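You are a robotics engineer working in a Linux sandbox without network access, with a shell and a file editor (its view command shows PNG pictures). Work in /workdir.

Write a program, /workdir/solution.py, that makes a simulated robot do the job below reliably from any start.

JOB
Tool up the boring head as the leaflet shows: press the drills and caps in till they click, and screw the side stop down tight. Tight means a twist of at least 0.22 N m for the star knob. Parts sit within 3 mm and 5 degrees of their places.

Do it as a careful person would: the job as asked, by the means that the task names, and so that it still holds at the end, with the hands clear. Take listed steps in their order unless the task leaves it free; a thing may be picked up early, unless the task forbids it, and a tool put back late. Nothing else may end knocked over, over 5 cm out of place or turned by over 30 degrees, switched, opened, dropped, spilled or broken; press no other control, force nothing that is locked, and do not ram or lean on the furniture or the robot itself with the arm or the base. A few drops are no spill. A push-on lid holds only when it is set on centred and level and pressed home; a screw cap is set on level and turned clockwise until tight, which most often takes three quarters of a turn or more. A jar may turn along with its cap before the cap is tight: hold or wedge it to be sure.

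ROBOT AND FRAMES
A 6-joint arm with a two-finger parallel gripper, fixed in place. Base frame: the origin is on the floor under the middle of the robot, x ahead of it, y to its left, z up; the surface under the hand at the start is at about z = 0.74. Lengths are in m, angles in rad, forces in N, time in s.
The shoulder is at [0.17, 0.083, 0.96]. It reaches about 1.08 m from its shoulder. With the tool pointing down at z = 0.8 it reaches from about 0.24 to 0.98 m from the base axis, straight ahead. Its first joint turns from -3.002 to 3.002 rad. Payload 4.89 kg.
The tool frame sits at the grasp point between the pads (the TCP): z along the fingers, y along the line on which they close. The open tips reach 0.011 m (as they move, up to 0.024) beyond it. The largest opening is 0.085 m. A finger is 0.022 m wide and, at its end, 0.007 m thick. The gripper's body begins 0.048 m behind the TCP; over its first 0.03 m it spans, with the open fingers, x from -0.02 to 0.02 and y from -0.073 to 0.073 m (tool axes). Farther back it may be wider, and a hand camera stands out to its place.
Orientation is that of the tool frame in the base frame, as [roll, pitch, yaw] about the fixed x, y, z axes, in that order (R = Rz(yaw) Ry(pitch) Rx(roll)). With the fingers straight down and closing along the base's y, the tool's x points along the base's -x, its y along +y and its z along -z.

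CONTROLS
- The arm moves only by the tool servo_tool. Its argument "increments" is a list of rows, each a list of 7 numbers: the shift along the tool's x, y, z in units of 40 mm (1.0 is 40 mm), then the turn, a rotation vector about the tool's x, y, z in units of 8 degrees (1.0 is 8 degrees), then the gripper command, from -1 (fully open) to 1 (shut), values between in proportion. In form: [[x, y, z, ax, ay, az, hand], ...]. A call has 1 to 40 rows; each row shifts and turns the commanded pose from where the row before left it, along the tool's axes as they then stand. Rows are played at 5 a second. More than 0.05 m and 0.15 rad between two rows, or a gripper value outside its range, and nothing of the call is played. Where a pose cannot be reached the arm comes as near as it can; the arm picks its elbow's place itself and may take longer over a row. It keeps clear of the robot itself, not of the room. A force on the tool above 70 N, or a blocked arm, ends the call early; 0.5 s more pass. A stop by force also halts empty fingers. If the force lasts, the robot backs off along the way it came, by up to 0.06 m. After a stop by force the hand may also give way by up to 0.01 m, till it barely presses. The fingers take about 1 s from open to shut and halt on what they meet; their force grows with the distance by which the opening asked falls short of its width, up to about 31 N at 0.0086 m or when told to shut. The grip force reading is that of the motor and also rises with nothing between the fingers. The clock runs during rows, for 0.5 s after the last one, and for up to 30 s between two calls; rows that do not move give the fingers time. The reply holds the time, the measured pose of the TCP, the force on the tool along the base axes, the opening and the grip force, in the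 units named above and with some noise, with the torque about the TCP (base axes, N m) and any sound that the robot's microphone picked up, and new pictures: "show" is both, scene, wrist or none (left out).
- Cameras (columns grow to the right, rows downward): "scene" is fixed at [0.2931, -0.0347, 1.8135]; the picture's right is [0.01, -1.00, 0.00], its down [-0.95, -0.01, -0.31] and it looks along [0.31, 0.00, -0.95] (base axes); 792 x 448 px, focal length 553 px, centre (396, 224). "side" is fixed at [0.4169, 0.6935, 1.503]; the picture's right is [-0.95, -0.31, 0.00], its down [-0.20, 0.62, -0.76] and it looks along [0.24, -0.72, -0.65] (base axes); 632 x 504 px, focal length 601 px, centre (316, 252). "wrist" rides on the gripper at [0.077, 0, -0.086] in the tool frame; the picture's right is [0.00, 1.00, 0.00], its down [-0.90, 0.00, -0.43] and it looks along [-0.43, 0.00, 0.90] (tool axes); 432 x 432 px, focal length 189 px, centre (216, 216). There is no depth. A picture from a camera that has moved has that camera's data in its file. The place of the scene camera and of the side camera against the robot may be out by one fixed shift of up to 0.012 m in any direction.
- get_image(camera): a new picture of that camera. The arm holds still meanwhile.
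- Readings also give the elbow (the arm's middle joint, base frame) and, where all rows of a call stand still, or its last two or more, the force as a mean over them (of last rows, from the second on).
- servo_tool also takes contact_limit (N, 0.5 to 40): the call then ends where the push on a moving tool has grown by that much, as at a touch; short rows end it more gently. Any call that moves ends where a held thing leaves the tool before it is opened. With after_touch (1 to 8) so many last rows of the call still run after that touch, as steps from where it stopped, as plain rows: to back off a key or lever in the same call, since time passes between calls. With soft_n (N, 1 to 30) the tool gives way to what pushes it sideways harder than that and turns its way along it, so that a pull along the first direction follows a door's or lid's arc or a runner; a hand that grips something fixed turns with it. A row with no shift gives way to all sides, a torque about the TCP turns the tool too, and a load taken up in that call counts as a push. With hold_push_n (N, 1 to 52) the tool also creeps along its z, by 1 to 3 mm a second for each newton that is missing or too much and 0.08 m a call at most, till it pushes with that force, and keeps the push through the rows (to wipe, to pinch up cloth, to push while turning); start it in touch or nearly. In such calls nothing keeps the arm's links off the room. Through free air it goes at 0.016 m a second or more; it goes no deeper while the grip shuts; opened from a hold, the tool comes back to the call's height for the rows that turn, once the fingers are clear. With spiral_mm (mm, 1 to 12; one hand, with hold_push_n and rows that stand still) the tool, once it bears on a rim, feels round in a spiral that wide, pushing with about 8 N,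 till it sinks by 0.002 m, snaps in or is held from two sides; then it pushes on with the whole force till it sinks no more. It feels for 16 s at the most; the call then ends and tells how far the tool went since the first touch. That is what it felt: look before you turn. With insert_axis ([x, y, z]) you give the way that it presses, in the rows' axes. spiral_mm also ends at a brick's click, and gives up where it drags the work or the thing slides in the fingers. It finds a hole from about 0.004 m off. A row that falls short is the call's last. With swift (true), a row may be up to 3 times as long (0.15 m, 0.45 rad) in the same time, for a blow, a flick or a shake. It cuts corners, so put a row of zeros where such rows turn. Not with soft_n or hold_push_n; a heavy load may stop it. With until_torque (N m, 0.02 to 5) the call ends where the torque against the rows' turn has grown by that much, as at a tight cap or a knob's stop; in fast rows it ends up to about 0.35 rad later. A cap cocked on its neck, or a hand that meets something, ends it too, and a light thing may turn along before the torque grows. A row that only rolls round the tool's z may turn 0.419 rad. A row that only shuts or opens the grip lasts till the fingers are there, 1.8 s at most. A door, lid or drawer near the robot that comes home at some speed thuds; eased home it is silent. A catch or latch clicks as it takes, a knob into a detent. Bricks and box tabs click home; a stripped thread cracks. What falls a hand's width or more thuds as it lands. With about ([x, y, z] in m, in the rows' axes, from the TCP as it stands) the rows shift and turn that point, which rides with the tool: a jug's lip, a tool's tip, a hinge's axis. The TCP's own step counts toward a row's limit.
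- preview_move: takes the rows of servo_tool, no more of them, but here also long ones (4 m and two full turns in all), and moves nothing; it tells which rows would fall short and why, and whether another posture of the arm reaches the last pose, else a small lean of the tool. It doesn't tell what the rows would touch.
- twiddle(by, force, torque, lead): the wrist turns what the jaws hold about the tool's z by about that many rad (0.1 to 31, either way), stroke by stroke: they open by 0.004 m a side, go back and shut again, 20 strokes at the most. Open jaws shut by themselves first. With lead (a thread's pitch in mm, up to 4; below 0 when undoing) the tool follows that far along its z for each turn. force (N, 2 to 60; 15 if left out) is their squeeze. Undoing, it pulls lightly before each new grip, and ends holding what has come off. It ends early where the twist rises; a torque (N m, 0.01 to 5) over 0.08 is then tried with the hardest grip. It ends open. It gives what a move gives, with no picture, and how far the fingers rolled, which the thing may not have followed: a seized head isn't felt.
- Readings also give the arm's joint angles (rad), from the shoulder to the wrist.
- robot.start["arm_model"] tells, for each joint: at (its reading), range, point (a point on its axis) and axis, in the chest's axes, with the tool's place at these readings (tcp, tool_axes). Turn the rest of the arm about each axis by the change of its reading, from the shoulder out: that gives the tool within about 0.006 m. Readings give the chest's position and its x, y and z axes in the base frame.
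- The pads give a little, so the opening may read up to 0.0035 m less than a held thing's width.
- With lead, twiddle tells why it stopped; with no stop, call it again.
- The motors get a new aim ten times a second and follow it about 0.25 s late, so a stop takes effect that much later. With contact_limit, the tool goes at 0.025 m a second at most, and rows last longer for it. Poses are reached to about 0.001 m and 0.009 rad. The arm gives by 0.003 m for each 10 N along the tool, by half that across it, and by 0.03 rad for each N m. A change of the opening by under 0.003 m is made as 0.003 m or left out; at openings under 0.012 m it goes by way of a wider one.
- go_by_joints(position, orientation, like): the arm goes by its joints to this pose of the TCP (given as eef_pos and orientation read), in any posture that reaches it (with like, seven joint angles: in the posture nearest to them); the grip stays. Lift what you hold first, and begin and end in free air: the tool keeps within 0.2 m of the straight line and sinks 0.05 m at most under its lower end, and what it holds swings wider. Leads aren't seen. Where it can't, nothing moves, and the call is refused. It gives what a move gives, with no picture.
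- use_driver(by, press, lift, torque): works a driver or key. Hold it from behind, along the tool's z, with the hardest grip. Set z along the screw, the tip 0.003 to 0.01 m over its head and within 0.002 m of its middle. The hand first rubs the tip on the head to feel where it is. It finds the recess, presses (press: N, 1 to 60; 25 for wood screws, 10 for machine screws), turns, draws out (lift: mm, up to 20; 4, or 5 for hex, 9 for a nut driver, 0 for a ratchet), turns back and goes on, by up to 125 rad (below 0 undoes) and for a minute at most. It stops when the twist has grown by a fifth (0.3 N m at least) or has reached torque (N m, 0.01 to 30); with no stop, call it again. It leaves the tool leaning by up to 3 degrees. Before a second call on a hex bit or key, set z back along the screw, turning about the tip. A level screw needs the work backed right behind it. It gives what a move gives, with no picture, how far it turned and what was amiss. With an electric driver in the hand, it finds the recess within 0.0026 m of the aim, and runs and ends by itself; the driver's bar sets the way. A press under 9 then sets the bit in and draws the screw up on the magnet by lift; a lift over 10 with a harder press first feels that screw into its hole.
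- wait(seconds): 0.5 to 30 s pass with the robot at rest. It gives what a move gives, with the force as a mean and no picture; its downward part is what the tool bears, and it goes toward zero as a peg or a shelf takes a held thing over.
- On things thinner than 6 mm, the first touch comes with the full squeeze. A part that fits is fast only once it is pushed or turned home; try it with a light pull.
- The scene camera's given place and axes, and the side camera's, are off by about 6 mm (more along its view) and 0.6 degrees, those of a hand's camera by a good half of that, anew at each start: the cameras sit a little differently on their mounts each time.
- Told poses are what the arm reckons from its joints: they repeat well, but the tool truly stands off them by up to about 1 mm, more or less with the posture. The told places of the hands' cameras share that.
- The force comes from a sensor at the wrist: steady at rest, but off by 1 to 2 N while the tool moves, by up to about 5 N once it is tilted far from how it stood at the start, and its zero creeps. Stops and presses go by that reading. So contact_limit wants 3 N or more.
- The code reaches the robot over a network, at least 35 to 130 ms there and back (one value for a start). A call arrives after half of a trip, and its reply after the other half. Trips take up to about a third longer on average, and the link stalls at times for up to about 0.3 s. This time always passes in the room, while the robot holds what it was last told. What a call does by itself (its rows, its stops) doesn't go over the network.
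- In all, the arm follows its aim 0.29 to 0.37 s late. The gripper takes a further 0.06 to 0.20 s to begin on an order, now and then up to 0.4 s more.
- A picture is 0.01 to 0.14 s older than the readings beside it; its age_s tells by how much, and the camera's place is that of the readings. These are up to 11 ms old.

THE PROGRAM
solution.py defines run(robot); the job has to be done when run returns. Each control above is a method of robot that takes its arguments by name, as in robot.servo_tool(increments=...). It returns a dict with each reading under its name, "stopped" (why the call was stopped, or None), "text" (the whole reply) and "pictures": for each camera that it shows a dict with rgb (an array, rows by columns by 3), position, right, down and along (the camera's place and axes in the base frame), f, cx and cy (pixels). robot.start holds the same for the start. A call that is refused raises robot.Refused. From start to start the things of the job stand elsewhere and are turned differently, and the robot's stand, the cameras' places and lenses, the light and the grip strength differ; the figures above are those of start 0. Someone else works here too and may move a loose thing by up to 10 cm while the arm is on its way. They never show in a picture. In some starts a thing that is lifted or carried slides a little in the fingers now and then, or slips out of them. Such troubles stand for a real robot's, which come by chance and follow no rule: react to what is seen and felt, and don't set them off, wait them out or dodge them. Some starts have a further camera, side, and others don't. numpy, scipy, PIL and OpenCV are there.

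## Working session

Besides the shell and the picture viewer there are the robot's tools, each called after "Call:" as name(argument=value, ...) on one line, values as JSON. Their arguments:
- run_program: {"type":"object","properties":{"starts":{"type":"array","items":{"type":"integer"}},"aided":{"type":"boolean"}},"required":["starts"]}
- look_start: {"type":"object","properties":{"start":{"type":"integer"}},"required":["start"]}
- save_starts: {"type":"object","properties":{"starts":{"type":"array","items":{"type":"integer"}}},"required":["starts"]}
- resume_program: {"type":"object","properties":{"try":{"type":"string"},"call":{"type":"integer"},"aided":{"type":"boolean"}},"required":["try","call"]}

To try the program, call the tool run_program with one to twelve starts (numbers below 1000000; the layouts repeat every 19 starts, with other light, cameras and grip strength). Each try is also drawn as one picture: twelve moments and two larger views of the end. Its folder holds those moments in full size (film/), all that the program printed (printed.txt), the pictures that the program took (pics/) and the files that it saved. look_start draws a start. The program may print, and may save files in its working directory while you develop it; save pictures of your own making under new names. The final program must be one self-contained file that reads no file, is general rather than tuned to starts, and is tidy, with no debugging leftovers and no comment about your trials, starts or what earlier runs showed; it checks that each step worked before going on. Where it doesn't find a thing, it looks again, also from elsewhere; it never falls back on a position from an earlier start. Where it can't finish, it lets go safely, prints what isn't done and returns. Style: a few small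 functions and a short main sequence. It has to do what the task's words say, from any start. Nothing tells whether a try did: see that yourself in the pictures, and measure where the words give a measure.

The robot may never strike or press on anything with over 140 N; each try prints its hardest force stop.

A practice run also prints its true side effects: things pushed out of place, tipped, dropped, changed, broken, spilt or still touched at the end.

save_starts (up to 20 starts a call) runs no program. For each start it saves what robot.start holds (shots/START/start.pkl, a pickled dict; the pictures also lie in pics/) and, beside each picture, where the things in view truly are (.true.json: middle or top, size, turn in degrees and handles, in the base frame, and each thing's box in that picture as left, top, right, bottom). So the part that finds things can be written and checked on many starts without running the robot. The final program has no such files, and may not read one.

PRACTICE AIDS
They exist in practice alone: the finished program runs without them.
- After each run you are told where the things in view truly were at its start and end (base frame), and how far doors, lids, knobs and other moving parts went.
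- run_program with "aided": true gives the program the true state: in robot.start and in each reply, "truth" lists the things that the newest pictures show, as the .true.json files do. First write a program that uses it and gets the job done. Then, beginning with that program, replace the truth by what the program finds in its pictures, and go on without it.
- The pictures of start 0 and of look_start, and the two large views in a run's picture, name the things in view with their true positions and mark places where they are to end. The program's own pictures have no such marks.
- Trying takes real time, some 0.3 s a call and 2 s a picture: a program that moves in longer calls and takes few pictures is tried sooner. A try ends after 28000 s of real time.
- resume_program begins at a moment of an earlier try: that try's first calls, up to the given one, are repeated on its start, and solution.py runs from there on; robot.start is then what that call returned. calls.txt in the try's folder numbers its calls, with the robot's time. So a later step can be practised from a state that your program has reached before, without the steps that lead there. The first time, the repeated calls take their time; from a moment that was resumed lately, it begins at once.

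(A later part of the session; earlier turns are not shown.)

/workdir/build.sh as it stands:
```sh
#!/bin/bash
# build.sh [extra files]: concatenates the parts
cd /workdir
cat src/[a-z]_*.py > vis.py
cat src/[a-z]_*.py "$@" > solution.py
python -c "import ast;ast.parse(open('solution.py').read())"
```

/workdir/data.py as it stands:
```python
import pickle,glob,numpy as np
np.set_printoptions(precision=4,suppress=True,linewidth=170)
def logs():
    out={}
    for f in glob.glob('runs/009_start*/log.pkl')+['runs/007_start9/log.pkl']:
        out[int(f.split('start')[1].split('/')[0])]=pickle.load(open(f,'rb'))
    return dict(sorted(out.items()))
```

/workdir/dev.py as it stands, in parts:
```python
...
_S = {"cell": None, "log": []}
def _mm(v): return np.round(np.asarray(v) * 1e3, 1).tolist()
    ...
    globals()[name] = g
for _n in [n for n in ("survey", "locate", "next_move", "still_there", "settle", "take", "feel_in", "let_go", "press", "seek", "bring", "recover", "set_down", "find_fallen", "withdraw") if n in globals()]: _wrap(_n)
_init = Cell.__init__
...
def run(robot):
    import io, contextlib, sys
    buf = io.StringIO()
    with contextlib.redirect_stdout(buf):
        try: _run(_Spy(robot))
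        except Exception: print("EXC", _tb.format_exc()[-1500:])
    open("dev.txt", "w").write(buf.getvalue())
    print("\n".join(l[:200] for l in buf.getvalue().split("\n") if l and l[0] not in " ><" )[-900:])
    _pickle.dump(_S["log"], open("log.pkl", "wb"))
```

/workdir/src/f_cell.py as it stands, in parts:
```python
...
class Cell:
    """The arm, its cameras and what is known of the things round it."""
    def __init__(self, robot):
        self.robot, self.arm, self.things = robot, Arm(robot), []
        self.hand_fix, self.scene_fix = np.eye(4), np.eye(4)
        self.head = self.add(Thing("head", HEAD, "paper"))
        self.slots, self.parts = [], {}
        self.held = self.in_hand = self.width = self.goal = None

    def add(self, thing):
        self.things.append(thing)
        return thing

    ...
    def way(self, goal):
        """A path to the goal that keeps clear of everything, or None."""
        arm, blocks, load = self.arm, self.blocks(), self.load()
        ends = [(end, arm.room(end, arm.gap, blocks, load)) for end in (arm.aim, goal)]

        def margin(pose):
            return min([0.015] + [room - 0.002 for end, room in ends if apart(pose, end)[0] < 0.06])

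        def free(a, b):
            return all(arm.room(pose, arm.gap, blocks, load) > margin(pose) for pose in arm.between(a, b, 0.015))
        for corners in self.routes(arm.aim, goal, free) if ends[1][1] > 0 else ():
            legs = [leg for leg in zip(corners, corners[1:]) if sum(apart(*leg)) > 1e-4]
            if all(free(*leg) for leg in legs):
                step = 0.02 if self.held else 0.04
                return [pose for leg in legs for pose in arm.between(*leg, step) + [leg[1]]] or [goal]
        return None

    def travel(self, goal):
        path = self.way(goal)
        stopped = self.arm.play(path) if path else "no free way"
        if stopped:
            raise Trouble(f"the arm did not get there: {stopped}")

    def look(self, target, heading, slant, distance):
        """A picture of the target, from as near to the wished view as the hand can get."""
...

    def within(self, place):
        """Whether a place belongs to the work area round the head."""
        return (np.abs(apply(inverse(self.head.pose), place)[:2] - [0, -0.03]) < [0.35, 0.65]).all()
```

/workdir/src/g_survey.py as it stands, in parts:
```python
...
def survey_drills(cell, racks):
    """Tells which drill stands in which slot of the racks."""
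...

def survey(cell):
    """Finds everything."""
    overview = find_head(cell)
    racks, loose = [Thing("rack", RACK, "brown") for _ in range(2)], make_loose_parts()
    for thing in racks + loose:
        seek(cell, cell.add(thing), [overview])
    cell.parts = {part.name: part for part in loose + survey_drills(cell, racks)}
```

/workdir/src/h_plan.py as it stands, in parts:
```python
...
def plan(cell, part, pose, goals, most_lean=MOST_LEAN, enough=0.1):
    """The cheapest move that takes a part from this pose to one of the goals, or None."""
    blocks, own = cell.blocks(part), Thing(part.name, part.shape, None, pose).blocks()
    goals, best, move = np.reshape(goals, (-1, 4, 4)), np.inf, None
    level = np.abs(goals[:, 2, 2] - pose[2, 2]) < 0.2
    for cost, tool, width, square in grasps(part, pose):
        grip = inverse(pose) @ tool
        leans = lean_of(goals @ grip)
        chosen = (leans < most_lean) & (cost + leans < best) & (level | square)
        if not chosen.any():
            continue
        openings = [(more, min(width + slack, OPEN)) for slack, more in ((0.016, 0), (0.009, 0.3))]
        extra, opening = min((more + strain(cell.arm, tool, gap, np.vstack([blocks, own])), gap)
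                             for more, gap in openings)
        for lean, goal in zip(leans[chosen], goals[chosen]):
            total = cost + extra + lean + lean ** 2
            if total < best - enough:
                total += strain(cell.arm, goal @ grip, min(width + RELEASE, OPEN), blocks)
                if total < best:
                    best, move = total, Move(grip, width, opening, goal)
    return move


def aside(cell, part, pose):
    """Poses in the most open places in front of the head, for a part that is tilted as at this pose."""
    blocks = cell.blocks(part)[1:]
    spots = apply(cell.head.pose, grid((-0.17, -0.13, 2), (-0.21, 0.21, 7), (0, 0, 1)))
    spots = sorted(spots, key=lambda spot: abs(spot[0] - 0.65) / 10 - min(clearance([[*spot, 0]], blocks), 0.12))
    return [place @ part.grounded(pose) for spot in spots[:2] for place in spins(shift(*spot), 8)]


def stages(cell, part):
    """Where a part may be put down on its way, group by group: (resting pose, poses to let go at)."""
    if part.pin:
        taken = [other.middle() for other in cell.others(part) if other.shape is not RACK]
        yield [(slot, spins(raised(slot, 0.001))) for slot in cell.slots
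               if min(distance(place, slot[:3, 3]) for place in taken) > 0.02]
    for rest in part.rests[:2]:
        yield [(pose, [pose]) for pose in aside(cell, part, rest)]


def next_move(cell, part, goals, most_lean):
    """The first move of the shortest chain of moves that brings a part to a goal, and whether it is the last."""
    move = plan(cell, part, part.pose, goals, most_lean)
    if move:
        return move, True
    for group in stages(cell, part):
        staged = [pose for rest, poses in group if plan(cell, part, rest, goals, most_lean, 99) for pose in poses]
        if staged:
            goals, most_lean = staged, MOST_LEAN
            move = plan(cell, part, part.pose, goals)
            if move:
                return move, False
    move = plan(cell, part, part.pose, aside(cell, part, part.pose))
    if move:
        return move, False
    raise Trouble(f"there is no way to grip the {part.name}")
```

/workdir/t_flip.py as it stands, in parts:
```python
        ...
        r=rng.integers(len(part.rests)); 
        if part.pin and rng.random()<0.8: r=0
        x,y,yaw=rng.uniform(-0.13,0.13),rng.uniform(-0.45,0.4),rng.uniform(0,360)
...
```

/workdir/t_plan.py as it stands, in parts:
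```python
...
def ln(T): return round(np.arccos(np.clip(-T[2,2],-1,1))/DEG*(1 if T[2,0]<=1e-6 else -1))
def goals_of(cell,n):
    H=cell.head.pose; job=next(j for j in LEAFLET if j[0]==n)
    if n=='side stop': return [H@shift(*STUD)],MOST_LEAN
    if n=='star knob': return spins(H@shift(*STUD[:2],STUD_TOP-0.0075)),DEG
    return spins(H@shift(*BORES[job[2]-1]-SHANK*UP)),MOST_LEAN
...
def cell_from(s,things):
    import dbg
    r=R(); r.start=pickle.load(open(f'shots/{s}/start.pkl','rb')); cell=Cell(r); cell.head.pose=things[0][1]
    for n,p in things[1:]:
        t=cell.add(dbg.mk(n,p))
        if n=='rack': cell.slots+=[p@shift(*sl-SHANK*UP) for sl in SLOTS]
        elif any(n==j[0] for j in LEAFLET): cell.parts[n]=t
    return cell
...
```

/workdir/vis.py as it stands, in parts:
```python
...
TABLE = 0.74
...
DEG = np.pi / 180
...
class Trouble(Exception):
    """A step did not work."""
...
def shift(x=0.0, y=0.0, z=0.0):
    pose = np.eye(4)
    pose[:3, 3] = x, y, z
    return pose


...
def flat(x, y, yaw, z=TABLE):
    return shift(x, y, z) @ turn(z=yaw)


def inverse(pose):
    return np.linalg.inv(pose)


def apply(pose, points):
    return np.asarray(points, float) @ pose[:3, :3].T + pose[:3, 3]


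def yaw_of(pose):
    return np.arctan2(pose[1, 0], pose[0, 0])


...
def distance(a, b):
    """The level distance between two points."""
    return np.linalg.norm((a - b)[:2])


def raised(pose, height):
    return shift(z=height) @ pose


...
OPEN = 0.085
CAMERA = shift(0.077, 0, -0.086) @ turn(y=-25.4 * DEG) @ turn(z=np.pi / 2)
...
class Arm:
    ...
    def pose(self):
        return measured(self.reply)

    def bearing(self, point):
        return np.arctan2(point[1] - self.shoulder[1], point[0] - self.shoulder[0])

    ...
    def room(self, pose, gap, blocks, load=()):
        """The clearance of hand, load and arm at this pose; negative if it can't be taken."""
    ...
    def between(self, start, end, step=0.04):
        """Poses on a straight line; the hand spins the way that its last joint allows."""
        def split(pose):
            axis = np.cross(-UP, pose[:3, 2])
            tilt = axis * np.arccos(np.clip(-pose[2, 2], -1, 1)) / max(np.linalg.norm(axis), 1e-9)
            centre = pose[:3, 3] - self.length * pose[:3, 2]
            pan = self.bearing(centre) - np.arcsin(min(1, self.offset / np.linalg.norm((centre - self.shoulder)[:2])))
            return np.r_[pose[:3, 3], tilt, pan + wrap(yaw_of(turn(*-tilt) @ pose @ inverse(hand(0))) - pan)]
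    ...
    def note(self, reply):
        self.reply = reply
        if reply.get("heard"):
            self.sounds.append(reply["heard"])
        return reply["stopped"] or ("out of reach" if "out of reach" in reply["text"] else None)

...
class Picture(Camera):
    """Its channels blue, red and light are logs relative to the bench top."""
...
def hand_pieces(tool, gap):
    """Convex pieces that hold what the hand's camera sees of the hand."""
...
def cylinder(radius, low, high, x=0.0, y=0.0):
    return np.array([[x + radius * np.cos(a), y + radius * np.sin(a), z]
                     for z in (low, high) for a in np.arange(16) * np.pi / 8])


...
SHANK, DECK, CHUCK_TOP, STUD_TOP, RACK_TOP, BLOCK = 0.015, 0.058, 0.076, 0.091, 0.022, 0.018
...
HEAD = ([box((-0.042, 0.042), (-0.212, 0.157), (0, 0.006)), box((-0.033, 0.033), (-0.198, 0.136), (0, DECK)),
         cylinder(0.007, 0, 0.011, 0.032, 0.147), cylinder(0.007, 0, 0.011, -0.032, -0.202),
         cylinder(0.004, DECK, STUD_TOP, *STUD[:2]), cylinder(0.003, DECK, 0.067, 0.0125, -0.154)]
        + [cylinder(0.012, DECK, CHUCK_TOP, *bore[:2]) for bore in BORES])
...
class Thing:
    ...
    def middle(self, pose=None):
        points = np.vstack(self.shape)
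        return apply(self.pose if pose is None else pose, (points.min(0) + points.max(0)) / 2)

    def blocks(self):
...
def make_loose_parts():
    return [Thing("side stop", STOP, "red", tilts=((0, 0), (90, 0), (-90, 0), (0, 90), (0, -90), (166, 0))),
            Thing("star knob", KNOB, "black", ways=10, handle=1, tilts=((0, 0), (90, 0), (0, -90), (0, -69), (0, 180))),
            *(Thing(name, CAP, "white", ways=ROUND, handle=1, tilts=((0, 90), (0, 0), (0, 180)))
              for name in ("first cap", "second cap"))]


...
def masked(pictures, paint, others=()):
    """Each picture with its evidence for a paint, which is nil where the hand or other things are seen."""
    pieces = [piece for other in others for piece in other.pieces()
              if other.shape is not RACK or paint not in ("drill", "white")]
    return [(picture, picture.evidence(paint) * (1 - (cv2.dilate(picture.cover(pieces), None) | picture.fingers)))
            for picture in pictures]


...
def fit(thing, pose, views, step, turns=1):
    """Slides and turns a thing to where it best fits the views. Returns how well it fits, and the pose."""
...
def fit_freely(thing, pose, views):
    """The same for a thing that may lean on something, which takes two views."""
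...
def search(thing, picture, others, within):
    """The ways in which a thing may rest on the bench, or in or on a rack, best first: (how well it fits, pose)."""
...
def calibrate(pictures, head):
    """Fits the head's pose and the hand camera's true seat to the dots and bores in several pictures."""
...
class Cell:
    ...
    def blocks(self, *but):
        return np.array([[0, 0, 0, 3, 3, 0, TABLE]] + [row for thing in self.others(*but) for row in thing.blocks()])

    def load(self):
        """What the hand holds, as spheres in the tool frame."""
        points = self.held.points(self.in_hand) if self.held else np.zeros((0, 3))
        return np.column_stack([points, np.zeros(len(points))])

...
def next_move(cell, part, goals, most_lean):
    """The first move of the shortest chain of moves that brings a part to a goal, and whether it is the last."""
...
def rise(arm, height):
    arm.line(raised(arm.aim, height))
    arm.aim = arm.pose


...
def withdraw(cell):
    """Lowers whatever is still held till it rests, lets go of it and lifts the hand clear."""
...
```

View /workdir/v/a.png

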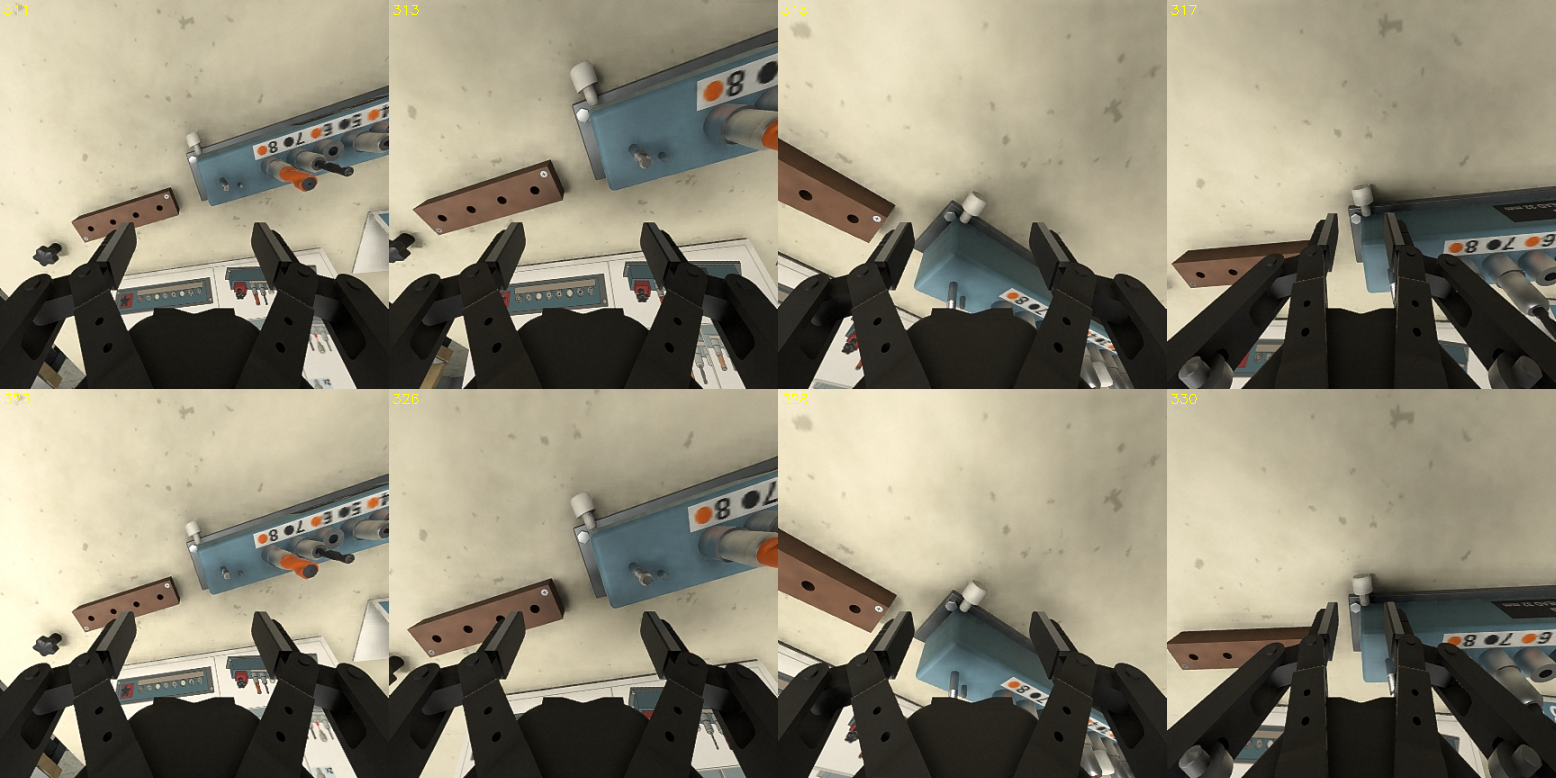

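```bash
cd /workdir && cat > raw.py <<'E'
# rebuilds pictures of a run that has no log.pkl
from vis import *
import json, glob, os
np.set_printoptions(precision=4, suppress=True, linewidth=200)
def shots(run):
    out={}
    for f in sorted(glob.glob(f'runs/{run}/pics/*.json')):
        s=json.load(open(f)); s['rgb']=cv2.imread(f[:-4]+'png')[:,:,::-1].copy(); out[os.path.basename(f)[:-5]]=s
    return out
def wrist(s,fix=np.eye(4),gap=OPEN):
    p=Picture(s); return Picture(s,fix,hand_pieces(p.told@inverse(CAMERA),gap))
E
python - <<'E'
from raw import *
S=shots('020_start105'); K=list(S); print(K[:14])
W=[k for k in K if 'wrist' in k][1:6]; P=[wrist(S[k]) for k in W]
H,fix=calibrate(P,next(p for p in map(spot_head,P) if p is not None)); print(H[:3,3])
head=Thing('head',HEAD,'paper',H); cap=make_loose_parts()[3]
P=[wrist(S[f'{n}_wrist'],fix) for n in (313,315)]
F=search(cap,P[0],[head],lambda p:distance(p,np.array([.724,-.219,0]))<0.03)
for s,p in F: print(round(s,2),cap.middle(p),p[:3,2])
V=masked(P,'white',[head])
s,p=max((fit(cap,p,V,0.002) for _,p in F[:4]),key=first); print(s,cap.middle(p),p[:3,2])
s,p=fit_freely(cap,p,V); print(s,cap.middle(p),p[:3,2])
E
```

```text
['000_scene', '000_side', '000_wrist', '002_scene', '005_wrist', '007_wrist', '010_wrist', '012_wrist', '015_wrist', '018_wrist', '020_wrist', '023_wrist', '025_wrist', '028_wrist']
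[ 0.7746 -0.0217  0.7405]
0.86 [ 0.7231 -0.2162  0.75  ] [-0.9888 -0.1494  0.    ]
0.77 [ 0.7163 -0.2174  0.756 ] [ 0.  0. -1.]
0.77 [ 0.7181 -0.2176  0.756 ] [0. 0. 1.]
0.7209634314195265 [ 0.718  -0.2179  0.756 ] [0. 0. 1.]
0.7286296412645021 [ 0.7177 -0.2177  0.7541] [0.0102 0.     0.9999]
```

```bash
cd /workdir && for s in 23 24; do grep -n -B6 -A1 "no free way" runs/019_start$s/dev.txt | cut -c1-210 | head -12; done
```

```text
586-> settle first cap
587-< settle 0.9103 (array([0.5568, 0.0725, 0.75  ]), 90)
588-< still_there 1.0 (array([0.5568, 0.0725, 0.75  ]), 90)
589-  305 servo n=1 {'contact_limit': 8} t=693 p=[0.5806, 0.0727, 0.7672] err=[-0.6, -0.2, -0.5] a=0.006 gap=36.3 F=[-2, 0, 2]  
590-  306 servo n=1  t=694 p=[0.5808, 0.0727, 0.7675] err=[-0.4, -0.2, -0.2] a=0.006 gap=19.5 F=[-2, 0, 3]  
591-  307 servo n=1  t=696 p=[0.5815, 0.0729, 0.7976] err=[0.3, 0.0, -0.1] a=0.006 gap=19.5 F=[-2, 0, 1]   T:inhand err tool[-0.4, 0.3, -0.3] tilt 90 yaw -91.0
592:< bring TROUBLE the arm did not get there: no free way
593:Try 2: the arm did not get there: no free way.
594-> recover 
--
616-> settle first cap
617-< settle 0.9041 (array([0.5571, 0.0722, 0.75  ]), 90)
603-> settle second cap
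604-< settle 0.9351 (array([0.5932, 0.065 , 0.75  ]), 90)
605-< still_there 1.0 (array([0.5932, 0.065 , 0.75  ]), 90)
606-  275 servo n=1 {'contact_limit': 8} t=671 p=[0.6101, 0.0467, 0.7674] err=[0.3, -0.4, -0.3] a=0.006 gap=36.0 F=[3, 1, 0]  
607-  276 servo n=1  t=672 p=[0.6102, 0.0467, 0.7675] err=[0.4, -0.4, -0.2] a=0.006 gap=19.6 F=[3, 1, 0]  
608-  277 servo n=1  t=673 p=[0.6099, 0.0469, 0.7973] err=[0.1, -0.2, -0.4] a=0.006 gap=19.6 F=[2, 1, -1]   T:inhand err tool[0.0, -0.0, -0.3] tilt 90 yaw 44.0
609:< bring TROUBLE the arm did not get there: no free way
610:Try 2: the arm did not get there: no free way.
611-> recover 
--
633-> settle second cap
634-< settle 0.9298 (array([0.5928, 0.0653, 0.75  ]), 90)
```

```bash
cd /workdir
python - <<'E'
from t_plan import *
import dbg
for run,name,n in (('019_start23','first cap',304),('019_start24','second cap',274)):
    L=dbg.load(run); l=L[max(k for k in L if k<=n)]; cell=cell_from(int(run.split('start')[1])%19,l[8]); part=cell.parts[name]
    goals,ml=goals_of(cell,name); m,last=next_move(cell,part,goals,ml); arm=cell.arm
    a,b=raised(part.pose@m.grip,.03),raised(m.goal@m.grip,.03)
    print(last,ln(a),ln(b),a[:3,3],a[:3,2],b[:3,3],b[:3,2],a[:3,0],b[:3,0])
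    arm.aim=a; arm.gap=0; cell.held=part; cell.in_hand=inverse(m.grip); B=cell.blocks(); load=cell.load()
    print([round(arm.room(raised(b,h),0,B,load)*1e3) for h in np.arange(8)*.02])
    print([round(arm.room(p,0,B,load)*1e3) for p in arm.between(raised(a,.15),raised(b,.1))])
E
```

```text
True -45 45 [0.5815 0.0728 0.7977] [-0.7071  0.     -0.7071] [0.7744 0.0933 0.8729] [-0.0007 -0.7071 -0.7071] [-0.7071  0.      0.7071] [ 0.0007  0.7071 -0.7071]
[-4, 5, 19, 26, 39, 57, 76, 95]
[124, 123, 124, 125, 124, 117, 110, 105, 101, 98, 93, 86, 79, 70, 63, 58, 56, 57]
True -45 45 [0.61   0.0476 0.7977] [-0.4893  0.5105 -0.7071] [ 0.7754 -0.0023  0.8717] [ 0.0002 -0.7071 -0.7071] [-0.4893  0.5105  0.7071] [-0.0002  0.7071 -0.7071]
[-2, 6, 20, 27, 40, 58, 76, 95]
[129, 129, 124, 119, 114, 106, 97, 89, 80, 72, 62, 55, 53, 53, 58]
```

```bash
cd /workdir && python - <<'E'
import re
def sub(f,a,b):
    s=open(f).read(); assert s.count(a)==1,(f,a,s.count(a)); open(f,'w').write(s.replace(a,b))
sub('src/f_cell.py','''        arm, blocks, load = self.arm, self.blocks(), self.load()
        ends = [(end, arm.room(end, arm.gap, blocks, load)) for end in (arm.aim, goal)]
''','''        arm, blocks, load = self.arm, self.blocks(), self.load()
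        gap = self.width if self.held else arm.gap
        ends = [(end, arm.room(end, gap, blocks, load)) for end in (arm.aim, goal)]
''')
sub('src/f_cell.py','all(arm.room(pose, arm.gap, blocks, load) > margin','all(arm.room(pose, gap, blocks, load) > margin')
sub('src/h_plan.py','''        yield [(pose, [pose]) for pose in aside(cell, part, rest)]''','''        yield [(pose, [pose, raised(pose, 0.006)]) for pose in aside(cell, part, rest)]''')
sub('src/h_plan.py','''            total = cost + extra + lean + lean ** 2
''','''            total = cost + extra + lean + lean ** 2 + 80 * (goal[2, 3] - goals[:, 2, 3].min())
''')
sub('src/h_plan.py','''    if move:
        return move, False
    raise Trouble(f"there is no way''','''    if move and distance(part.middle(move.goal), part.middle()) > 0.02:
        return move, False
    raise Trouble(f"there is no way''')
E
./build.sh && python t_flip.py runs 0 "019_start31:first cap" "019_start23:first cap" && sed -i 's/if part.pin and rng.random()<0.8: r=0/if len(sys.argv)>4: r=int(sys.argv[4])\n        elif part.pin and rng.random()<0.8: r=0/' t_flip.py && python t_flip.py "first cap" 1 10 2 & cd /workdir; sleep 3; python t_flip.py "first cap" 2 8 1; wait
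```

```text
15 rest0 x-91 y-82 yaw241 c16 [45,-45 w20][0,0 w20] 4
17 rest0 x122 y131 yaw141 c2 [35,-55 w20][0,0 w20] 1
0 rest2 x-16 y308 yaw221 c9 [0,0 w20][35,-55 w20][35,-55 w20][0,0 w20] 19
0 rest0 x-64 y78 yaw139 c7 [45,-45 w20][0,0 w20] 3
9 rest1 x84 y15 yaw285 c34 [-12,-12 w20] 0
6 rest2 x62 y300 yaw40 c4 [0,0 w20][-45,45 w20][-35,55 w20][0,0 w20] 19
3 rest0 x86 y368 yaw5 c22 [35,35 w20][-35,55 w20][12,12 w20] 7
11 rest0 x64 y-414 yaw252 c2 [0,0 w35][-35,55 w20][0,0 w20] 10Traceback (most recent call last):
  File "/workdir/t_flip.py", line 7, in <module>
    print(run,chain_of(cell,name),round(time.time()-t0))
              ~~~~~~~~^^^^^^^^^^^
  File "/workdir/t_plan.py", line 37, in chain_of
    m,last=next_move(cell,part,goals,ml)
           ~~~~~~~~~^^^^^^^^^^^^^^^^^^^^
  File "/workdir/vis.py", line 911, in next_move
    move = plan(cell, part, part.pose, goals, most_lean)
  File "/workdir/vis.py", line 870, in plan
    blocks, own = cell.blocks(part), Thing(part.name, part.shape, None, pose).blocks()
                                     ~~~~~~~~~~~~~~~~~~~~~~~~~~~~~~~~~~~~~~~~~~~~~~~^^
  File "/workdir/vis.py", line 413, in blocks
    for piece in self.pieces():
                 ~~~~~~~~~~~^^
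  File "/workdir/vis.py", line 402, in pieces
    return [apply(self.pose if pose is None else pose, piece) for piece in self.shape]
            ~~~~~^^^^^^^^^^^^^^^^^^^^^^^^^^^^^^^^^^^^^^^^^^^^
  File "/workdir/vis.py", line 49, in apply
    return np.asarray(points, float) @ pose[:3, :3].T + pose[:3, 3]
                                       ~~~~^^^^^^^^
TypeError: 'NoneType' object is not subscriptable
```

```bash
cd /workdir && cat > ed.py <<'E'
def sub(f,a,b):
    f='/workdir/'+f; s=open(f).read(); assert s.count(a)==1,(f,a,s.count(a)); open(f,'w').write(s.replace(a,b))
E
python - <<'E'
from ed import sub
sub('src/f_cell.py','self.slots, self.parts = [], {}','self.slots, self.parts, self.references = [], {}, []')
sub('src/f_cell.py','''    def within(self, place):''','''    def head_views(self):
        """Takes the survey's pictures of the head anew, so that they show what has changed on it."""
        pictures, self.arm.gap = [], OPEN
        for tool, earlier in self.references:
            if self.way(tool):
                self.travel(tool)
                pictures.append(self.picture())
        return pictures

    def within(self, place):''')
sub('src/g_survey.py','''def survey(cell):''','''def record_head(cell):
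    """Keeps pictures of the bare head from four sides."""
    cell.references = []
    for y, swing, slant in ((0.03, -50, 30), (-0.03, 0, 45), (-0.03, 0, 0), (-0.09, 50, 30)):
        target = apply(cell.head.pose, [0, y, CHUCK_TOP])
        picture = cell.look(target, yaw_of(cell.head.pose) + swing * DEG, slant * DEG, 0.2)
        cell.references.append((cell.arm.aim, picture))


def survey(cell):''')
sub('src/g_survey.py','''survey_drills(cell, racks)}
''','''survey_drills(cell, racks)}
    record_head(cell)
''')
sub('dev.py','"survey", "locate"','"survey", "record_head", "locate"')
E
cat > stress3.py <<'E'

# ================= stress (practice only): one drop per part, just before its place; logs head views =================
_done = set()
_travel = Cell.travel
_rng = None
def _travel2(self, goal):
    global _rng
    if self.held and self.held.name not in _done and abs(apply(inverse(self.head.pose), self.goal[:3, 3])[0]) < 0.003 and self.goal[2, 3] > 0.79:
        if _rng is None: _rng = np.random.default_rng(int(abs(self.head.pose[:2, 3].sum()) * 1e7) % 100000)
        _done.add(self.held.name); arm = self.arm
        back = _rng.uniform(0.0, 0.05); dx = self.head.pose[:3, 0]
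        _travel(self, shift(*-(back + 0.06) * dx) @ goal)
        rows = []; aim = arm.aim
        for i in range(1, 5):
            pose = shift(*-max(back + 0.06 - 0.02 * i, 0) * dx) @ goal
            step, aim = inverse(aim) @ pose, pose
            rows.append(np.r_[step[:3, 3] / 0.04, 0, 0, 0, 1 if i < 3 else 1 - 2 * (self.width + 0.015) / OPEN].tolist())
        arm.note(self.robot.servo_tool(increments=rows)); arm.aim = arm.pose
        raise Trouble(f"DROP {back * 1e3:.0f}")
    return _travel(self, goal)
Cell.travel = _travel2
TRIES = 3
_persist = persist
def persist(cell, step, *a):
    try: return _persist(cell, step, *a)
    except Trouble as e:
        if step is survey: raise
        print(" LOST", a[0].name); a[0].pose = None; withdraw(cell)
        T = [t for t in _last.get(a[0].name, [])]
        if T: cell.add(Thing("junk", [cylinder(0.02, 0, T[0]["centre"][2] - TABLE + 0.012)], None, flat(*T[0]["centre"][:2], 0)))
_last = {}
_recover = recover
def recover(cell):
    if cell.held and cell.held.name in _done and cell.held.name not in _last:
        part = cell.held; name = part.name; cell.held = part.pose = None
        rise(cell.arm, 0.07); cell.arm.gap = OPEN
        print(" WATCH", name); cell.head_views()
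        T = [t for l in _S["log"][-4:] for t in l[9] or [] if t["name"] == name or name[-3:] == t["name"][-3:] == "cap"]
        T = [t for t in T if all(o.pose is None or distance(o.middle(), t["centre"]) > 0.008 for o in cell.parts.values() if o.name[-3:] == "cap")]
        _last[name] = T = sorted(T, key=lambda t: distance(t["centre"], cell.goal[:3, 3]))[:1]
        print(" FELL", name, [(_mm(apply(inverse(cell.head.pose), t["centre"])), t["tilt"]) for t in T])
        if not T: _persist.__globals__["TRIES"] = 3; raise Trouble("gone")
        if abs(apply(inverse(cell.head.pose), T[0]["centre"])[0]) < 0.1:
            for h, s in ((0, 0), (1, 0.6)):
                try: cell.look(np.array(T[0]["centre"]), cell.arm.bearing(T[0]["centre"]) + h, s, 0.17)
                except Trouble: pass
        print(" ENDWATCH")
        part.pose = flat(*T[0]["centre"][:2], 0) @ part.rests[0]; part.seated = False
        return
    _recover(cell)
def seek(cell, thing, pictures=(), _seek=seek):
    if thing.name in _done: raise Trouble("no seeking")
    _seek(cell, thing, pictures)
E
sed -i 's/\[-900:\])/[-_S.get("tail", 900):])/' dev.py && echo '_S["tail"] = 60' >> stress3.py && ./build.sh dev.py stress3.py
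```

```text
(no output)
```

Call:
run_program(starts=[40,41,42,43,44,45,46,47,48,49], aided=true)

```text
start 40: the program ran to its end; ended at 800 s after 368 calls; force stops 0; side effects: bh tool2 on the floor; bh knob on the floor; picture: runs/021_start40/film.png
truly, at the start (base frame, m): side stop middle [0.646, 0.045, 0.754], turned -37.0 degrees; thick black drill middle [0.9, 0.294, 0.786], turned -90.0 degrees; medium orange drill middle [0.9, -0.252, 0.786], turned -90.0 degrees; blanking cap middle [0.783, 0.297, 0.75], turned 87.0 degrees; thin orange drill middle [0.9, 0.252, 0.786], turned -90.0 degrees; thin black drill middle [0.9, -0.336, 0.786], turned -90.0 degrees; blanking cap middle [0.819, -0.501, 0.75], turned -3.0 degrees; medium black drill middle [0.9, 0.378, 0.786], turned -90.0 degrees; thick orange drill middle [0.9, -0.294, 0.786], turned -90.0 degrees; star knob middle [0.99, -0.286, 0.756], turned 169.0 degrees
truly, at the end (base frame, m): side stop middle [0.875, -0.139, 0.812], turned -90.0 degrees; thick black drill middle [0.875, 0.14, 0.841], turned 162.0 degrees; medium orange drill middle [0.17, -0.167, 0.01], turned -21.0 degrees; blanking cap middle [0.875, 0.076, 0.817], turned -36.0 degrees; thin orange drill middle [0.875, 0.044, 0.84], turned -140.0 degrees; thin black drill middle [0.875, 0.012, 0.84], turned -98.0 degrees; blanking cap middle [0.875, -0.02, 0.817], turned -40.0 degrees; medium black drill middle [0.862, -0.067, 0.807], turned -92.0 degrees; thick orange drill middle [0.653, 0.039, 0.749], turned 140.0 degrees; star knob middle [0.262, -0.464, 0.016], turned -47.0 degrees
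Try 2: no seeking.
Try 3: no seeking.
The head is tooled up.

start 41: the program ran to its end; ended at 1246 s after 526 calls; force stops 1, the hardest at 99 N; side effects: bh tool7 on the floor; picture: runs/021_start41/film.png
truly, at the start (base frame, m): side stop middle [0.73, 0.318, 0.754], turned -168.0 degrees; thick black drill middle [0.9, 0.394, 0.786], turned -90.0 degrees; medium orange drill middle [0.9, -0.152, 0.786], turned -90.0 degrees; blanking cap middle [0.72, 0.116, 0.75], turned -63.0 degrees; thin orange drill middle [0.9, 0.352, 0.786], turned -90.0 degrees; thin black drill middle [0.9, -0.236, 0.786], turned -90.0 degrees; blanking cap middle [1.0, -0.002, 0.75], turned -80.0 degrees; medium black drill middle [0.9, 0.478, 0.786], turned -90.0 degrees; thick orange drill middle [0.9, -0.194, 0.786], turned -90.0 degrees; star knob middle [1.013, -0.157, 0.756], turned 13.0 degrees
truly, at the end (base frame, m): side stop middle [0.875, -0.039, 0.812], turned -90.0 degrees; thick black drill middle [0.875, 0.24, 0.84], turned 68.0 degrees; medium orange drill middle [0.875, 0.208, 0.84], turned -117.0 degrees; blanking cap middle [0.875, 0.08, 0.817], turned -50.0 degrees; thin orange drill middle [0.875, 0.144, 0.84], turned 83.0 degrees; thin black drill middle [0.684, -0.063, 0.749], turned 175.0 degrees; blanking cap middle [0.875, 0.176, 0.817], turned 56.0 degrees; medium black drill middle [0.493, 0.453, 0.01], turned -61.0 degrees; thick orange drill middle [0.82, 0.017, 0.779], turned -80.0 degrees; star knob middle [0.874, -0.045, 0.832], turned -137.0 degrees; leaflet middle [1.169, -0.074, 0.873], turned -96.0 degrees
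 knob is not properly in the fingers.
The head is tooled up.

start 42: the program ran to its end; ended at 722 s after 351 calls; force stops 0; side effects: none; picture: runs/021_start42/film.png
truly, at the start (base frame, m): side stop middle [0.868, -0.005, 0.754], turned -17.0 degrees; thick black drill middle [0.8, 0.294, 0.786], turned -90.0 degrees; medium orange drill middle [0.8, -0.252, 0.786], turned -90.0 degrees; blanking cap middle [0.884, 0.231, 0.75], turned -141.0 degrees; thin orange drill middle [0.8, 0.252, 0.786], turned -90.0 degrees; thin black drill middle [0.8, -0.336, 0.786], turned -90.0 degrees; blanking cap middle [0.675, -0.175, 0.75], turned 55.0 degrees; medium black drill middle [0.8, 0.378, 0.786], turned -90.0 degrees; thick orange drill middle [0.8, -0.294, 0.786], turned -90.0 degrees; star knob middle [0.892, -0.205, 0.756], turned 93.0 degrees
truly, at the end (base frame, m): 
P 34.
Try 2: gone.
Try 3: no seeking.
The head is tooled up.

start 43: the program ran to its end; ended at 941 s after 368 calls; force stops 0; side effects: bh tool4 on the floor; bh tool5 on the floor; picture: runs/021_start43/film.png
truly, at the start (base frame, m): side stop middle [0.676, -0.017, 0.754], turned -79.0 degrees; thick black drill middle [0.8, 0.294, 0.786], turned -90.0 degrees; medium orange drill middle [0.8, -0.252, 0.786], turned -90.0 degrees; blanking cap middle [0.694, 0.277, 0.75], turned 128.0 degrees; thin orange drill middle [0.8, 0.252, 0.786], turned -90.0 degrees; thin black drill middle [0.8, -0.336, 0.786], turned -90.0 degrees; blanking cap middle [0.671, -0.339, 0.75], turned -178.0 degrees; medium black drill middle [0.8, 0.378, 0.786], turned -90.0 degrees; thick orange drill middle [0.8, -0.294, 0.786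], turned -90.0 degrees; star knob middle [0.628, -0.252, 0.756], turned -158.0 degrees
truly, at the end (base frame, m): side stop middle [0.775, -0.139, 0.812], turned -90.0 degrees; thick black drill middle [0.775, 0.14, 0.84], turned -13.0 degrees; medium orange drill middle [0.775, 0.108, 0.84], turned 45.0 degrees; blanking cap middle [0.775, 0.076, 0.817], turned 88.0 degrees; thin orange drill middle [0.428, 0.335, 0.01], turned -76.0 degrees; thin black drill middle [0.296, -0.318, 0.01], turned -103.0 degrees; blanking cap middle [0.775, -0.02, 0.817], turned -11.0 degrees; medium black drill middle [0.8, 0.378, 0.786], turned -90.0 degrees; thick orange drill middle [0.712, 0.0, 0.749], turned -146.0 degrees; star knob middle [0.774, -0.146, 0.832], turned -88.0 degrees; leaflet middle [1.028, -0.226, 0.873], turned -86.0 degrees
P 47.
Try 1: DROP 45.
Try 1: DROP 38.
The head is tooled up.

start 44: the program ran to its end; ended at 1048 s after 458 calls; force stops 0; side effects: none; picture: runs/021_start44/film.png
truly, at the start (base frame, m): side stop middle [0.72, 0.139, 0.754], turned -138.0 degrees; thick black drill middle [0.85, 0.294, 0.786], turned -90.0 degrees; medium orange drill middle [0.85, -0.252, 0.786], turned -90.0 degrees; blanking cap middle [0.948, 0.09, 0.75], turned -107.0 degrees; thin orange drill middle [0.85, 0.252, 0.786], turned -90.0 degrees; thin black drill middle [0.85, -0.336, 0.786], turned -90.0 degrees; blanking cap middle [0.689, -0.016, 0.75], turned -178.0 degrees; medium black drill middle [0.85, 0.378, 0.786], turned -90.0 degrees; thick orange drill middle [0.85, -0.294, 0.786], turned -90.0 degrees; star knob middle [0.772, 0.04, 0.756], turned 8.0 degrees
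truly, at the end (base frame, m): 
P 18.
Try 2: gone.
Try 3: no seeking.
The head is tooled up.

start 45: the program ran to its end; ended at 1249 s after 516 calls; force stops 0; side effects: bh tool6 on the floor; picture: runs/021_start45/film.png
truly, at the start (base frame, m): side stop middle [0.742, 0.364, 0.754], turned -179.0 degrees; thick black drill middle [0.9, 0.394, 0.786], turned -90.0 degrees; medium orange drill middle [0.9, -0.152, 0.786], turned -90.0 degrees; blanking cap middle [0.784, 0.033, 0.75], turned -160.0 degrees; thin orange drill middle [0.9, 0.352, 0.786], turned -90.0 degrees; thin black drill middle [0.9, -0.236, 0.786], turned -90.0 degrees; blanking cap middle [0.771, -0.04, 0.75], turned -113.0 degrees; medium black drill middle [0.9, 0.478, 0.786], turned -90.0 degrees; thick orange drill middle [0.9, -0.194, 0.786], turned -90.0 degrees; star knob middle [0.995, 0.054, 0.756], turned 13.0 degrees
truly, at the end (base frame, m): side stop middle [0.875, -0.039, 0.812], turned -90.0 degrees; thick black drill middle [0.875, 0.24, 0.84], turned -143.0 degrees; medium orange drill middle [0.875, 0.208, 0.84], turned 65.0 degrees; blanking cap middle [0.852, 0.079, 0.814], turned 35.0 degrees; thin orange drill middle [0.901, 0.352, 0.786], turned -25.0 degrees; thin black drill middle [0.865, 0.098, 0.807], turned -88.0 degrees; blanking cap middle [0.213, 0.443, 0.01], turned 133.0 degrees; medium black drill middle [0.875, 0.048, 0.84], turned -49.0 degrees; thick orange drill middle [0.875, 0.016, 0.84], turned 134.0 degrees; star knob middle [0.876, -0.045, 0.832], turned 152.0 degrees; leaflet middle [1.185, -0.049, 0.873], turned -88.0 degrees
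ipped.
Try 2: DROP 8.
Try 1: DROP 40.
The head is tooled up.

start 46: the program ran to its end; ended at 1637 s after 622 calls; force stops 0; side effects: bh tool7 on the floor; picture: runs/021_start46/film.png
truly, at the start (base frame, m): side stop middle [0.667, 0.27, 0.754], turned 78.0 degrees; thick black drill middle [0.8, 0.344, 0.786], turned -90.0 degrees; medium orange drill middle [0.8, -0.202, 0.786], turned -90.0 degrees; blanking cap middle [0.7, 0.104, 0.75], turned -8.0 degrees; thin orange drill middle [0.8, 0.302, 0.786], turned -90.0 degrees; thin black drill middle [0.8, -0.286, 0.786], turned -90.0 degrees; blanking cap middle [0.694, -0.163, 0.75], turned 119.0 degrees; medium black drill middle [0.8, 0.428, 0.786], turned -90.0 degrees; thick orange drill middle [0.8, -0.244, 0.786], turned -90.0 degrees; star knob middle [0.843, -0.024, 0.756], turned 17.0 degrees
truly, at the end (base frame, m): side stop middle [0.775, -0.089, 0.812], turned -90.0 degrees; thick black drill middle [0.775, 0.19, 0.84], turned -10.0 degrees; medium orange drill middle [0.775, 0.158, 0.84], turned -78.0 degrees; blanking cap middle [0.775, 0.126, 0.817], turned -26.0 degrees; thin orange drill middle [0.692, 0.059, 0.75], turned 155.0 degrees; thin black drill middle [0.775, 0.062, 0.84], turned 35.0 degrees; blanking cap middle [0.775, 0.03, 0.817], turned -92.0 degrees; medium black drill middle [-0.893, -0.181, 0.01], turned -180.0 degrees; thick orange drill middle [0.775, -0.034, 0.84], turned 100.0 degrees; star knob middle [0.775, -0.095, 0.832], turned -162.0 degrees; leaflet middle [1.01, -0.119, 0.873], turned -87.0 degrees
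ld not be got hold of.
Try 1: DROP 5.
The head is tooled up.

start 47: the program ran to its end; ended at 1150 s after 447 calls; force stops 2, the hardest at 82 N; side effects: none; picture: runs/021_start47/film.png
truly, at the start (base frame, m): side stop middle [1.032, 0.3, 0.754], turned -6.0 degrees; thick black drill middle [0.95, 0.244, 0.786], turned -90.0 degrees; medium orange drill middle [0.95, -0.302, 0.786], turned -90.0 degrees; blanking cap middle [0.801, 0.149, 0.75], turned 38.0 degrees; thin orange drill middle [0.95, 0.202, 0.786], turned -90.0 degrees; thin black drill middle [0.95, -0.386, 0.786], turned -90.0 degrees; blanking cap middle [0.841, -0.172, 0.75], turned 27.0 degrees; medium black drill middle [0.95, 0.328, 0.786], turned -90.0 degrees; thick orange drill middle [0.95, -0.344, 0.786], turned -90.0 degrees; star knob middle [0.87, -0.039, 0.756], turned -166.0 degrees
truly, at the end (base frame, m): side stop middle [0.925, -0.189, 0.812], turned -90.0 degrees; thick black drill middle [0.925, 0.09, 0.84], turned 10.0 degrees; medium orange drill middle [0.914, 0.073, 0.807], turned 94.0 degrees; blanking cap middle [0.925, 0.026, 0.817], turned -78.0 degrees; thin orange drill middle [0.915, -0.022, 0.808], turned -100.0 degrees; thin black drill middle [0.925, -0.038, 0.84], turned 10.0 degrees; blanking cap middle [0.925, -0.07, 0.817], turned -179.0 degrees; medium black drill middle [0.925, -0.102, 0.84], turned 44.0 degrees; thick orange drill middle [0.984, -0.328, 0.749], turned 173.0 degrees; star knob middle [0.926, -0.195, 0.832], turned 152.0 degrees; leaflet middle [1.16, -0.294, 0.873], turned -100.0 degrees
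mmanded pose is now the measured one.
The head is tooled up.

start 48: the program ran to its end; ended at 1105 s after 385 calls; force stops 0; side effects: bh tool2 on the floor; bh tool5 on the floor; picture: runs/021_start48/film.png
truly, at the start (base frame, m): side stop middle [0.801, 0.415, 0.754], turned -15.0 degrees; thick black drill middle [0.8, 0.244, 0.786], turned -90.0 degrees; medium orange drill middle [0.8, -0.302, 0.786], turned -90.0 degrees; blanking cap middle [0.878, -0.066, 0.75], turned -153.0 degrees; thin orange drill middle [0.8, 0.202, 0.786], turned -90.0 degrees; thin black drill middle [0.8, -0.386, 0.786], turned -90.0 degrees; blanking cap middle [0.604, -0.148, 0.75], turned 138.0 degrees; medium black drill middle [0.8, 0.328, 0.786], turned -90.0 degrees; thick orange drill middle [0.8, -0.344, 0.786], turned -90.0 degrees; star knob middle [0.824, -0.533, 0.756], turned -20.0 degrees
truly, at the end (base frame, m): 
OP 6.
Try 2: gone.
Try 3: no seeking.
The head is tooled up.

start 49: the program ran to its end; ended at 1323 s after 532 calls; force stops 0; side effects: bh tool2 on the floor; picture: runs/021_start49/film.png
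truly, at the start (base frame, m): side stop middle [0.562, 0.024, 0.754], turned -7.0 degrees; thick black drill middle [0.8, 0.294, 0.786], turned -90.0 degrees; medium orange drill middle [0.8, -0.252, 0.786], turned -90.0 degrees; blanking cap middle [0.9, 0.42, 0.75], turned 152.0 degrees; thin orange drill middle [0.8, 0.252, 0.786], turned -90.0 degrees; thin black drill middle [0.8, -0.336, 0.786], turned -90.0 degrees; blanking cap middle [0.83, -0.208, 0.75], turned 82.0 degrees; medium black drill middle [0.8, 0.378, 0.786], turned -90.0 degrees; thick orange drill middle [0.8, -0.294, 0.786], turned -90.0 degrees; star knob middle [0.894, -0.245, 0.756], turned 87.0 degrees
truly, at the end (base frame, m): side stop middle [0.775, -0.139, 0.812], turned -90.0 degrees; thick black drill middle [0.775, 0.14, 0.84], turned 168.0 degrees; medium orange drill middle [-0.064, -1.152, 0.01], turned -101.0 degrees; blanking cap middle [0.752, 0.078, 0.814], turned 160.0 degrees; thin orange drill middle [0.775, 0.044, 0.84], turned -132.0 degrees; thin black drill middle [0.775, 0.012, 0.84], turned 118.0 degrees; blanking cap middle [0.775, -0.02, 0.817], turned 132.0 degrees; medium black drill middle [0.775, -0.052, 0.84], turned 64.0 degrees; thick orange drill middle [0.775, -0.084, 0.84], turned 13.0 degrees; star knob middle [0.776, -0.146, 0.832], turned 81.0 degrees; leaflet middle [1.048, -0.154, 0.873], turned -94.0 degrees
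d not be got hold of.
Try 1: DROP 22.
The head is tooled up.
```

```bash
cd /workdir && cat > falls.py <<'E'
import re,sys,glob,pickle
def cases(num):
    for d in sorted(glob.glob(f'runs/{num}_start*')):
        L=open(d+'/dev.txt').read().split('\n'); refs=None
        for i,l in enumerate(L):
            if l.startswith('> record_head'): refs=[int(x.split()[0]) for x in L[i:i+12] if ' pic ' in x][:4]
            if m:=re.match(r'Try \d: DROP (\d+)',l): back=int(m[1])
            if l.startswith(' WATCH'):
                j=next(k for k in range(i,len(L)) if L[k].startswith(' FELL'))
                pics=[int(x.split()[0]) for x in L[i:j] if ' pic ' in x]; T=eval(L[j][L[j].index('['):]); close=[]
                if T:
                    e=next(k for k in range(j,len(L)) if L[k].startswith(' ENDW')); close=[int(x.split()[0]) for x in L[j:e] if ' pic ' in x]
                yield dict(run=d[5:],name=l[7:],back=back,refs=refs,pics=pics,close=close,T=T[0] if T else None)
if __name__=='__main__':
    C=sorted(cases(sys.argv[1]),key=lambda c:c['back'])
    for c in C: print(c['back'],c['run'][-2:],c['name'][:10],len(c['pics']),c['T'] and ([round(v) for v in c['T'][0]],c['T'][1]),end=' | ')
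E
python falls.py 021
```

```text
0 40 thin orang 4 ([-191, -21, 10], 90) | 1 49 medium bla 4 ([-74, -155, 9], 90) | 4 45 medium bla 4 ([-123, -87, 9], 90) | 5 42 side stop 4 None | 5 46 thin black 4 ([-86, 40, 10], 84) | 5 46 star knob 4 ([1, -234, 12], 69) | 5 47 side stop 4 ([-134, -101, 14], 0) | 5 47 star knob 4 ([-108, -176, 16], 0) | 6 48 star knob 4 None | 7 40 medium bla 4 ([-18, -95, 68], 89) | 7 44 thin black 4 ([-15, -15, 94], 19) | 8 45 side stop 4 ([-88, -189, 8], 166) | 9 47 second cap 4 ([-239, -97, 10], 90) | 10 40 thick blac 4 ([-1, 112, 101], 0) | 10 44 thick blac 4 ([-87, 74, 7], 93) | 10 48 first cap 4 ([-31, 48, 73], 0) | 11 42 thin black 4 ([-356, 37, 8], 90) | 11 44 medium bla 4 ([-13, -93, 65], 90) | 11 49 side stop 4 ([-100, -238, 8], 166) | 12 46 first cap 4 ([-174, -14, 8], 90) | 12 49 first cap 4 ([-24, 49, 73], 0) | 13 42 medium ora 4 ([-24, 79, 95], 0) | 13 45 second cap 4 ([-23, -49, 73], 0) | 14 41 star knob 4 ([-260, -160, 22], 155) | 14 47 medium bla 4 ([-217, -236, 10], 90) | 15 44 medium ora 4 ([-69, 121, 8], 90) | 15 45 thin black 4 ([-10, -30, 66], 90) | 18 44 star knob 4 None | 18 45 thick blac 4 ([-154, 71, 8], 93) | 18 47 medium ora 4 ([-11, 95, 67], 90) | 19 42 thick blac 4 ([-18, -288, 7], 93) | 19 45 thick oran 4 ([-117, -36, 8], 93) | 19 47 thin orang 4 ([-10, 0, 68], 90) | 19 47 thin black 4 ([-85, -67, 10], 90) | 19 48 second cap 4 ([-7, -43, 85], 91) | 20 49 thick oran 4 ([-73, 97, 8], 93) | 20 49 thin black 4 ([-246, -99, 9], 90) | 21 41 first cap 4 ([-270, 69, 16], 180) | 21 43 thick oran 4 ([-65, -38, 7], 93) | 21 46 second cap 4 ([-67, -82, 8], 90) | 22 45 first cap 4 ([-79, -61, 15], 180) | 22 49 star knob 4 ([-274, -240, 15], 180) | 24 41 side stop 4 ([-159, -165, 9], 166) | 24 42 first cap 4 ([-67, 49, 8], 90) | 24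 46 thin orang 4 ([-72, -22, 8], 90) | 24 47 thick blac 4 ([-142, 95, 9], 93) | 25 46 thick oran 4 ([-145, -80, 7], 93) | 26 42 second cap 4 None | 26 47 first cap 4 ([-122, 61, 10], 90) | 27 42 thin orang 4 ([-122, 14, 8], 90) | 28 41 medium ora 4 ([-133, 30, 10], 90) | 28 44 thick oran 4 ([-139, -113, 7], 93) | 29 40 star knob 4 ([-614, -492, -724], 90) | 29 41 thick blac 4 ([-103, 204, 9], 93) | 29 41 medium bla 4 ([-376, 327, -706], 145) | 29 46 medium ora 4 ([-114, 70, 8], 90) | 30 46 side stop 4 ([-93, -192, 7], 166) | 31 40 first cap 4 ([-134, 49, 10], 90) | 31 46 thick blac 4 ([-52, 164, 7], 93) | 33 48 thick blac 4 ([-157, 118, 8], 93) | 34 42 star knob 4 None | 34 46 medium bla 4 ([-48, -78, 37], 0) | 34 48 side stop 4 ([-62, -213, 11], 164) | 35 43 first cap 4 ([-70, 43, 8], 90) | 36 44 first cap 4 ([-142, 22, 8], 90) | 36 44 second cap 4 ([-124, -141, 14], 180) | 37 40 thin black 4 ([-111, -27, 10], 90) | 37 41 thin orang 4 ([-171, 16, 10], 90) | 38 42 thick oran 4 ([-173, -203, 7], 93) | 38 43 star knob 4 ([-202, -233, 15], 90) | 38 49 thick blac 4 ([-105, 106, 8], 93) | 39 43 thin orang 4 ([-346, 306, -730], 90) | 40 41 second cap 4 ([-299, -43, 10], 90) | 40 45 star knob 4 ([-40, -306, 13], 69) | 40 48 medium ora 4 ([-991, -326, -731], 90) | 41 40 second cap 4 ([-62, -46, 16], 0) | 41 42 medium bla 4 ([-79, -145, 8], 90) | 41 49 medium ora 4 ([-628, -108, -731], 90) | 43 41 thick oran 4 ([-54, -111, 39], 0) | 43 45 thin orang 4 ([26, 224, 45], 0) | 44 43 medium ora 4 ([-185, 80, 8], 90) | 45 40 thick oran 4 ([-223, 11, 9], 93) | 45 43 thick blac 4 ([-123, 256, 7], 93) | 45 43 medium bla 4 ([26, 349, 44], 0) | 45 43 side stop 4 ([-77, -181, 12], 0) | 45 48 thick oran 4 ([-166, 212, 8], 93) | 45 48 thin black 4 ([-535, 528, -731], 90) | 46 40 side stop 4 ([-69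, -169, 14], 0) | 46 44 side stop 4 None | 47 43 second cap 4 ([-153, -58, 8], 90) | 47 45 medium ora 4 ([-219, -105, 9], 90) | 48 41 thin black 4 ([-178, 179, 10], 90) | 48 49 second cap 4 ([-81, -24, 9], 90) | 49 40 medium ora 4 ([-706, -194, -730], 90) | 49 49 thin orang 4 ([-124, 23, 9], 90) | 
```

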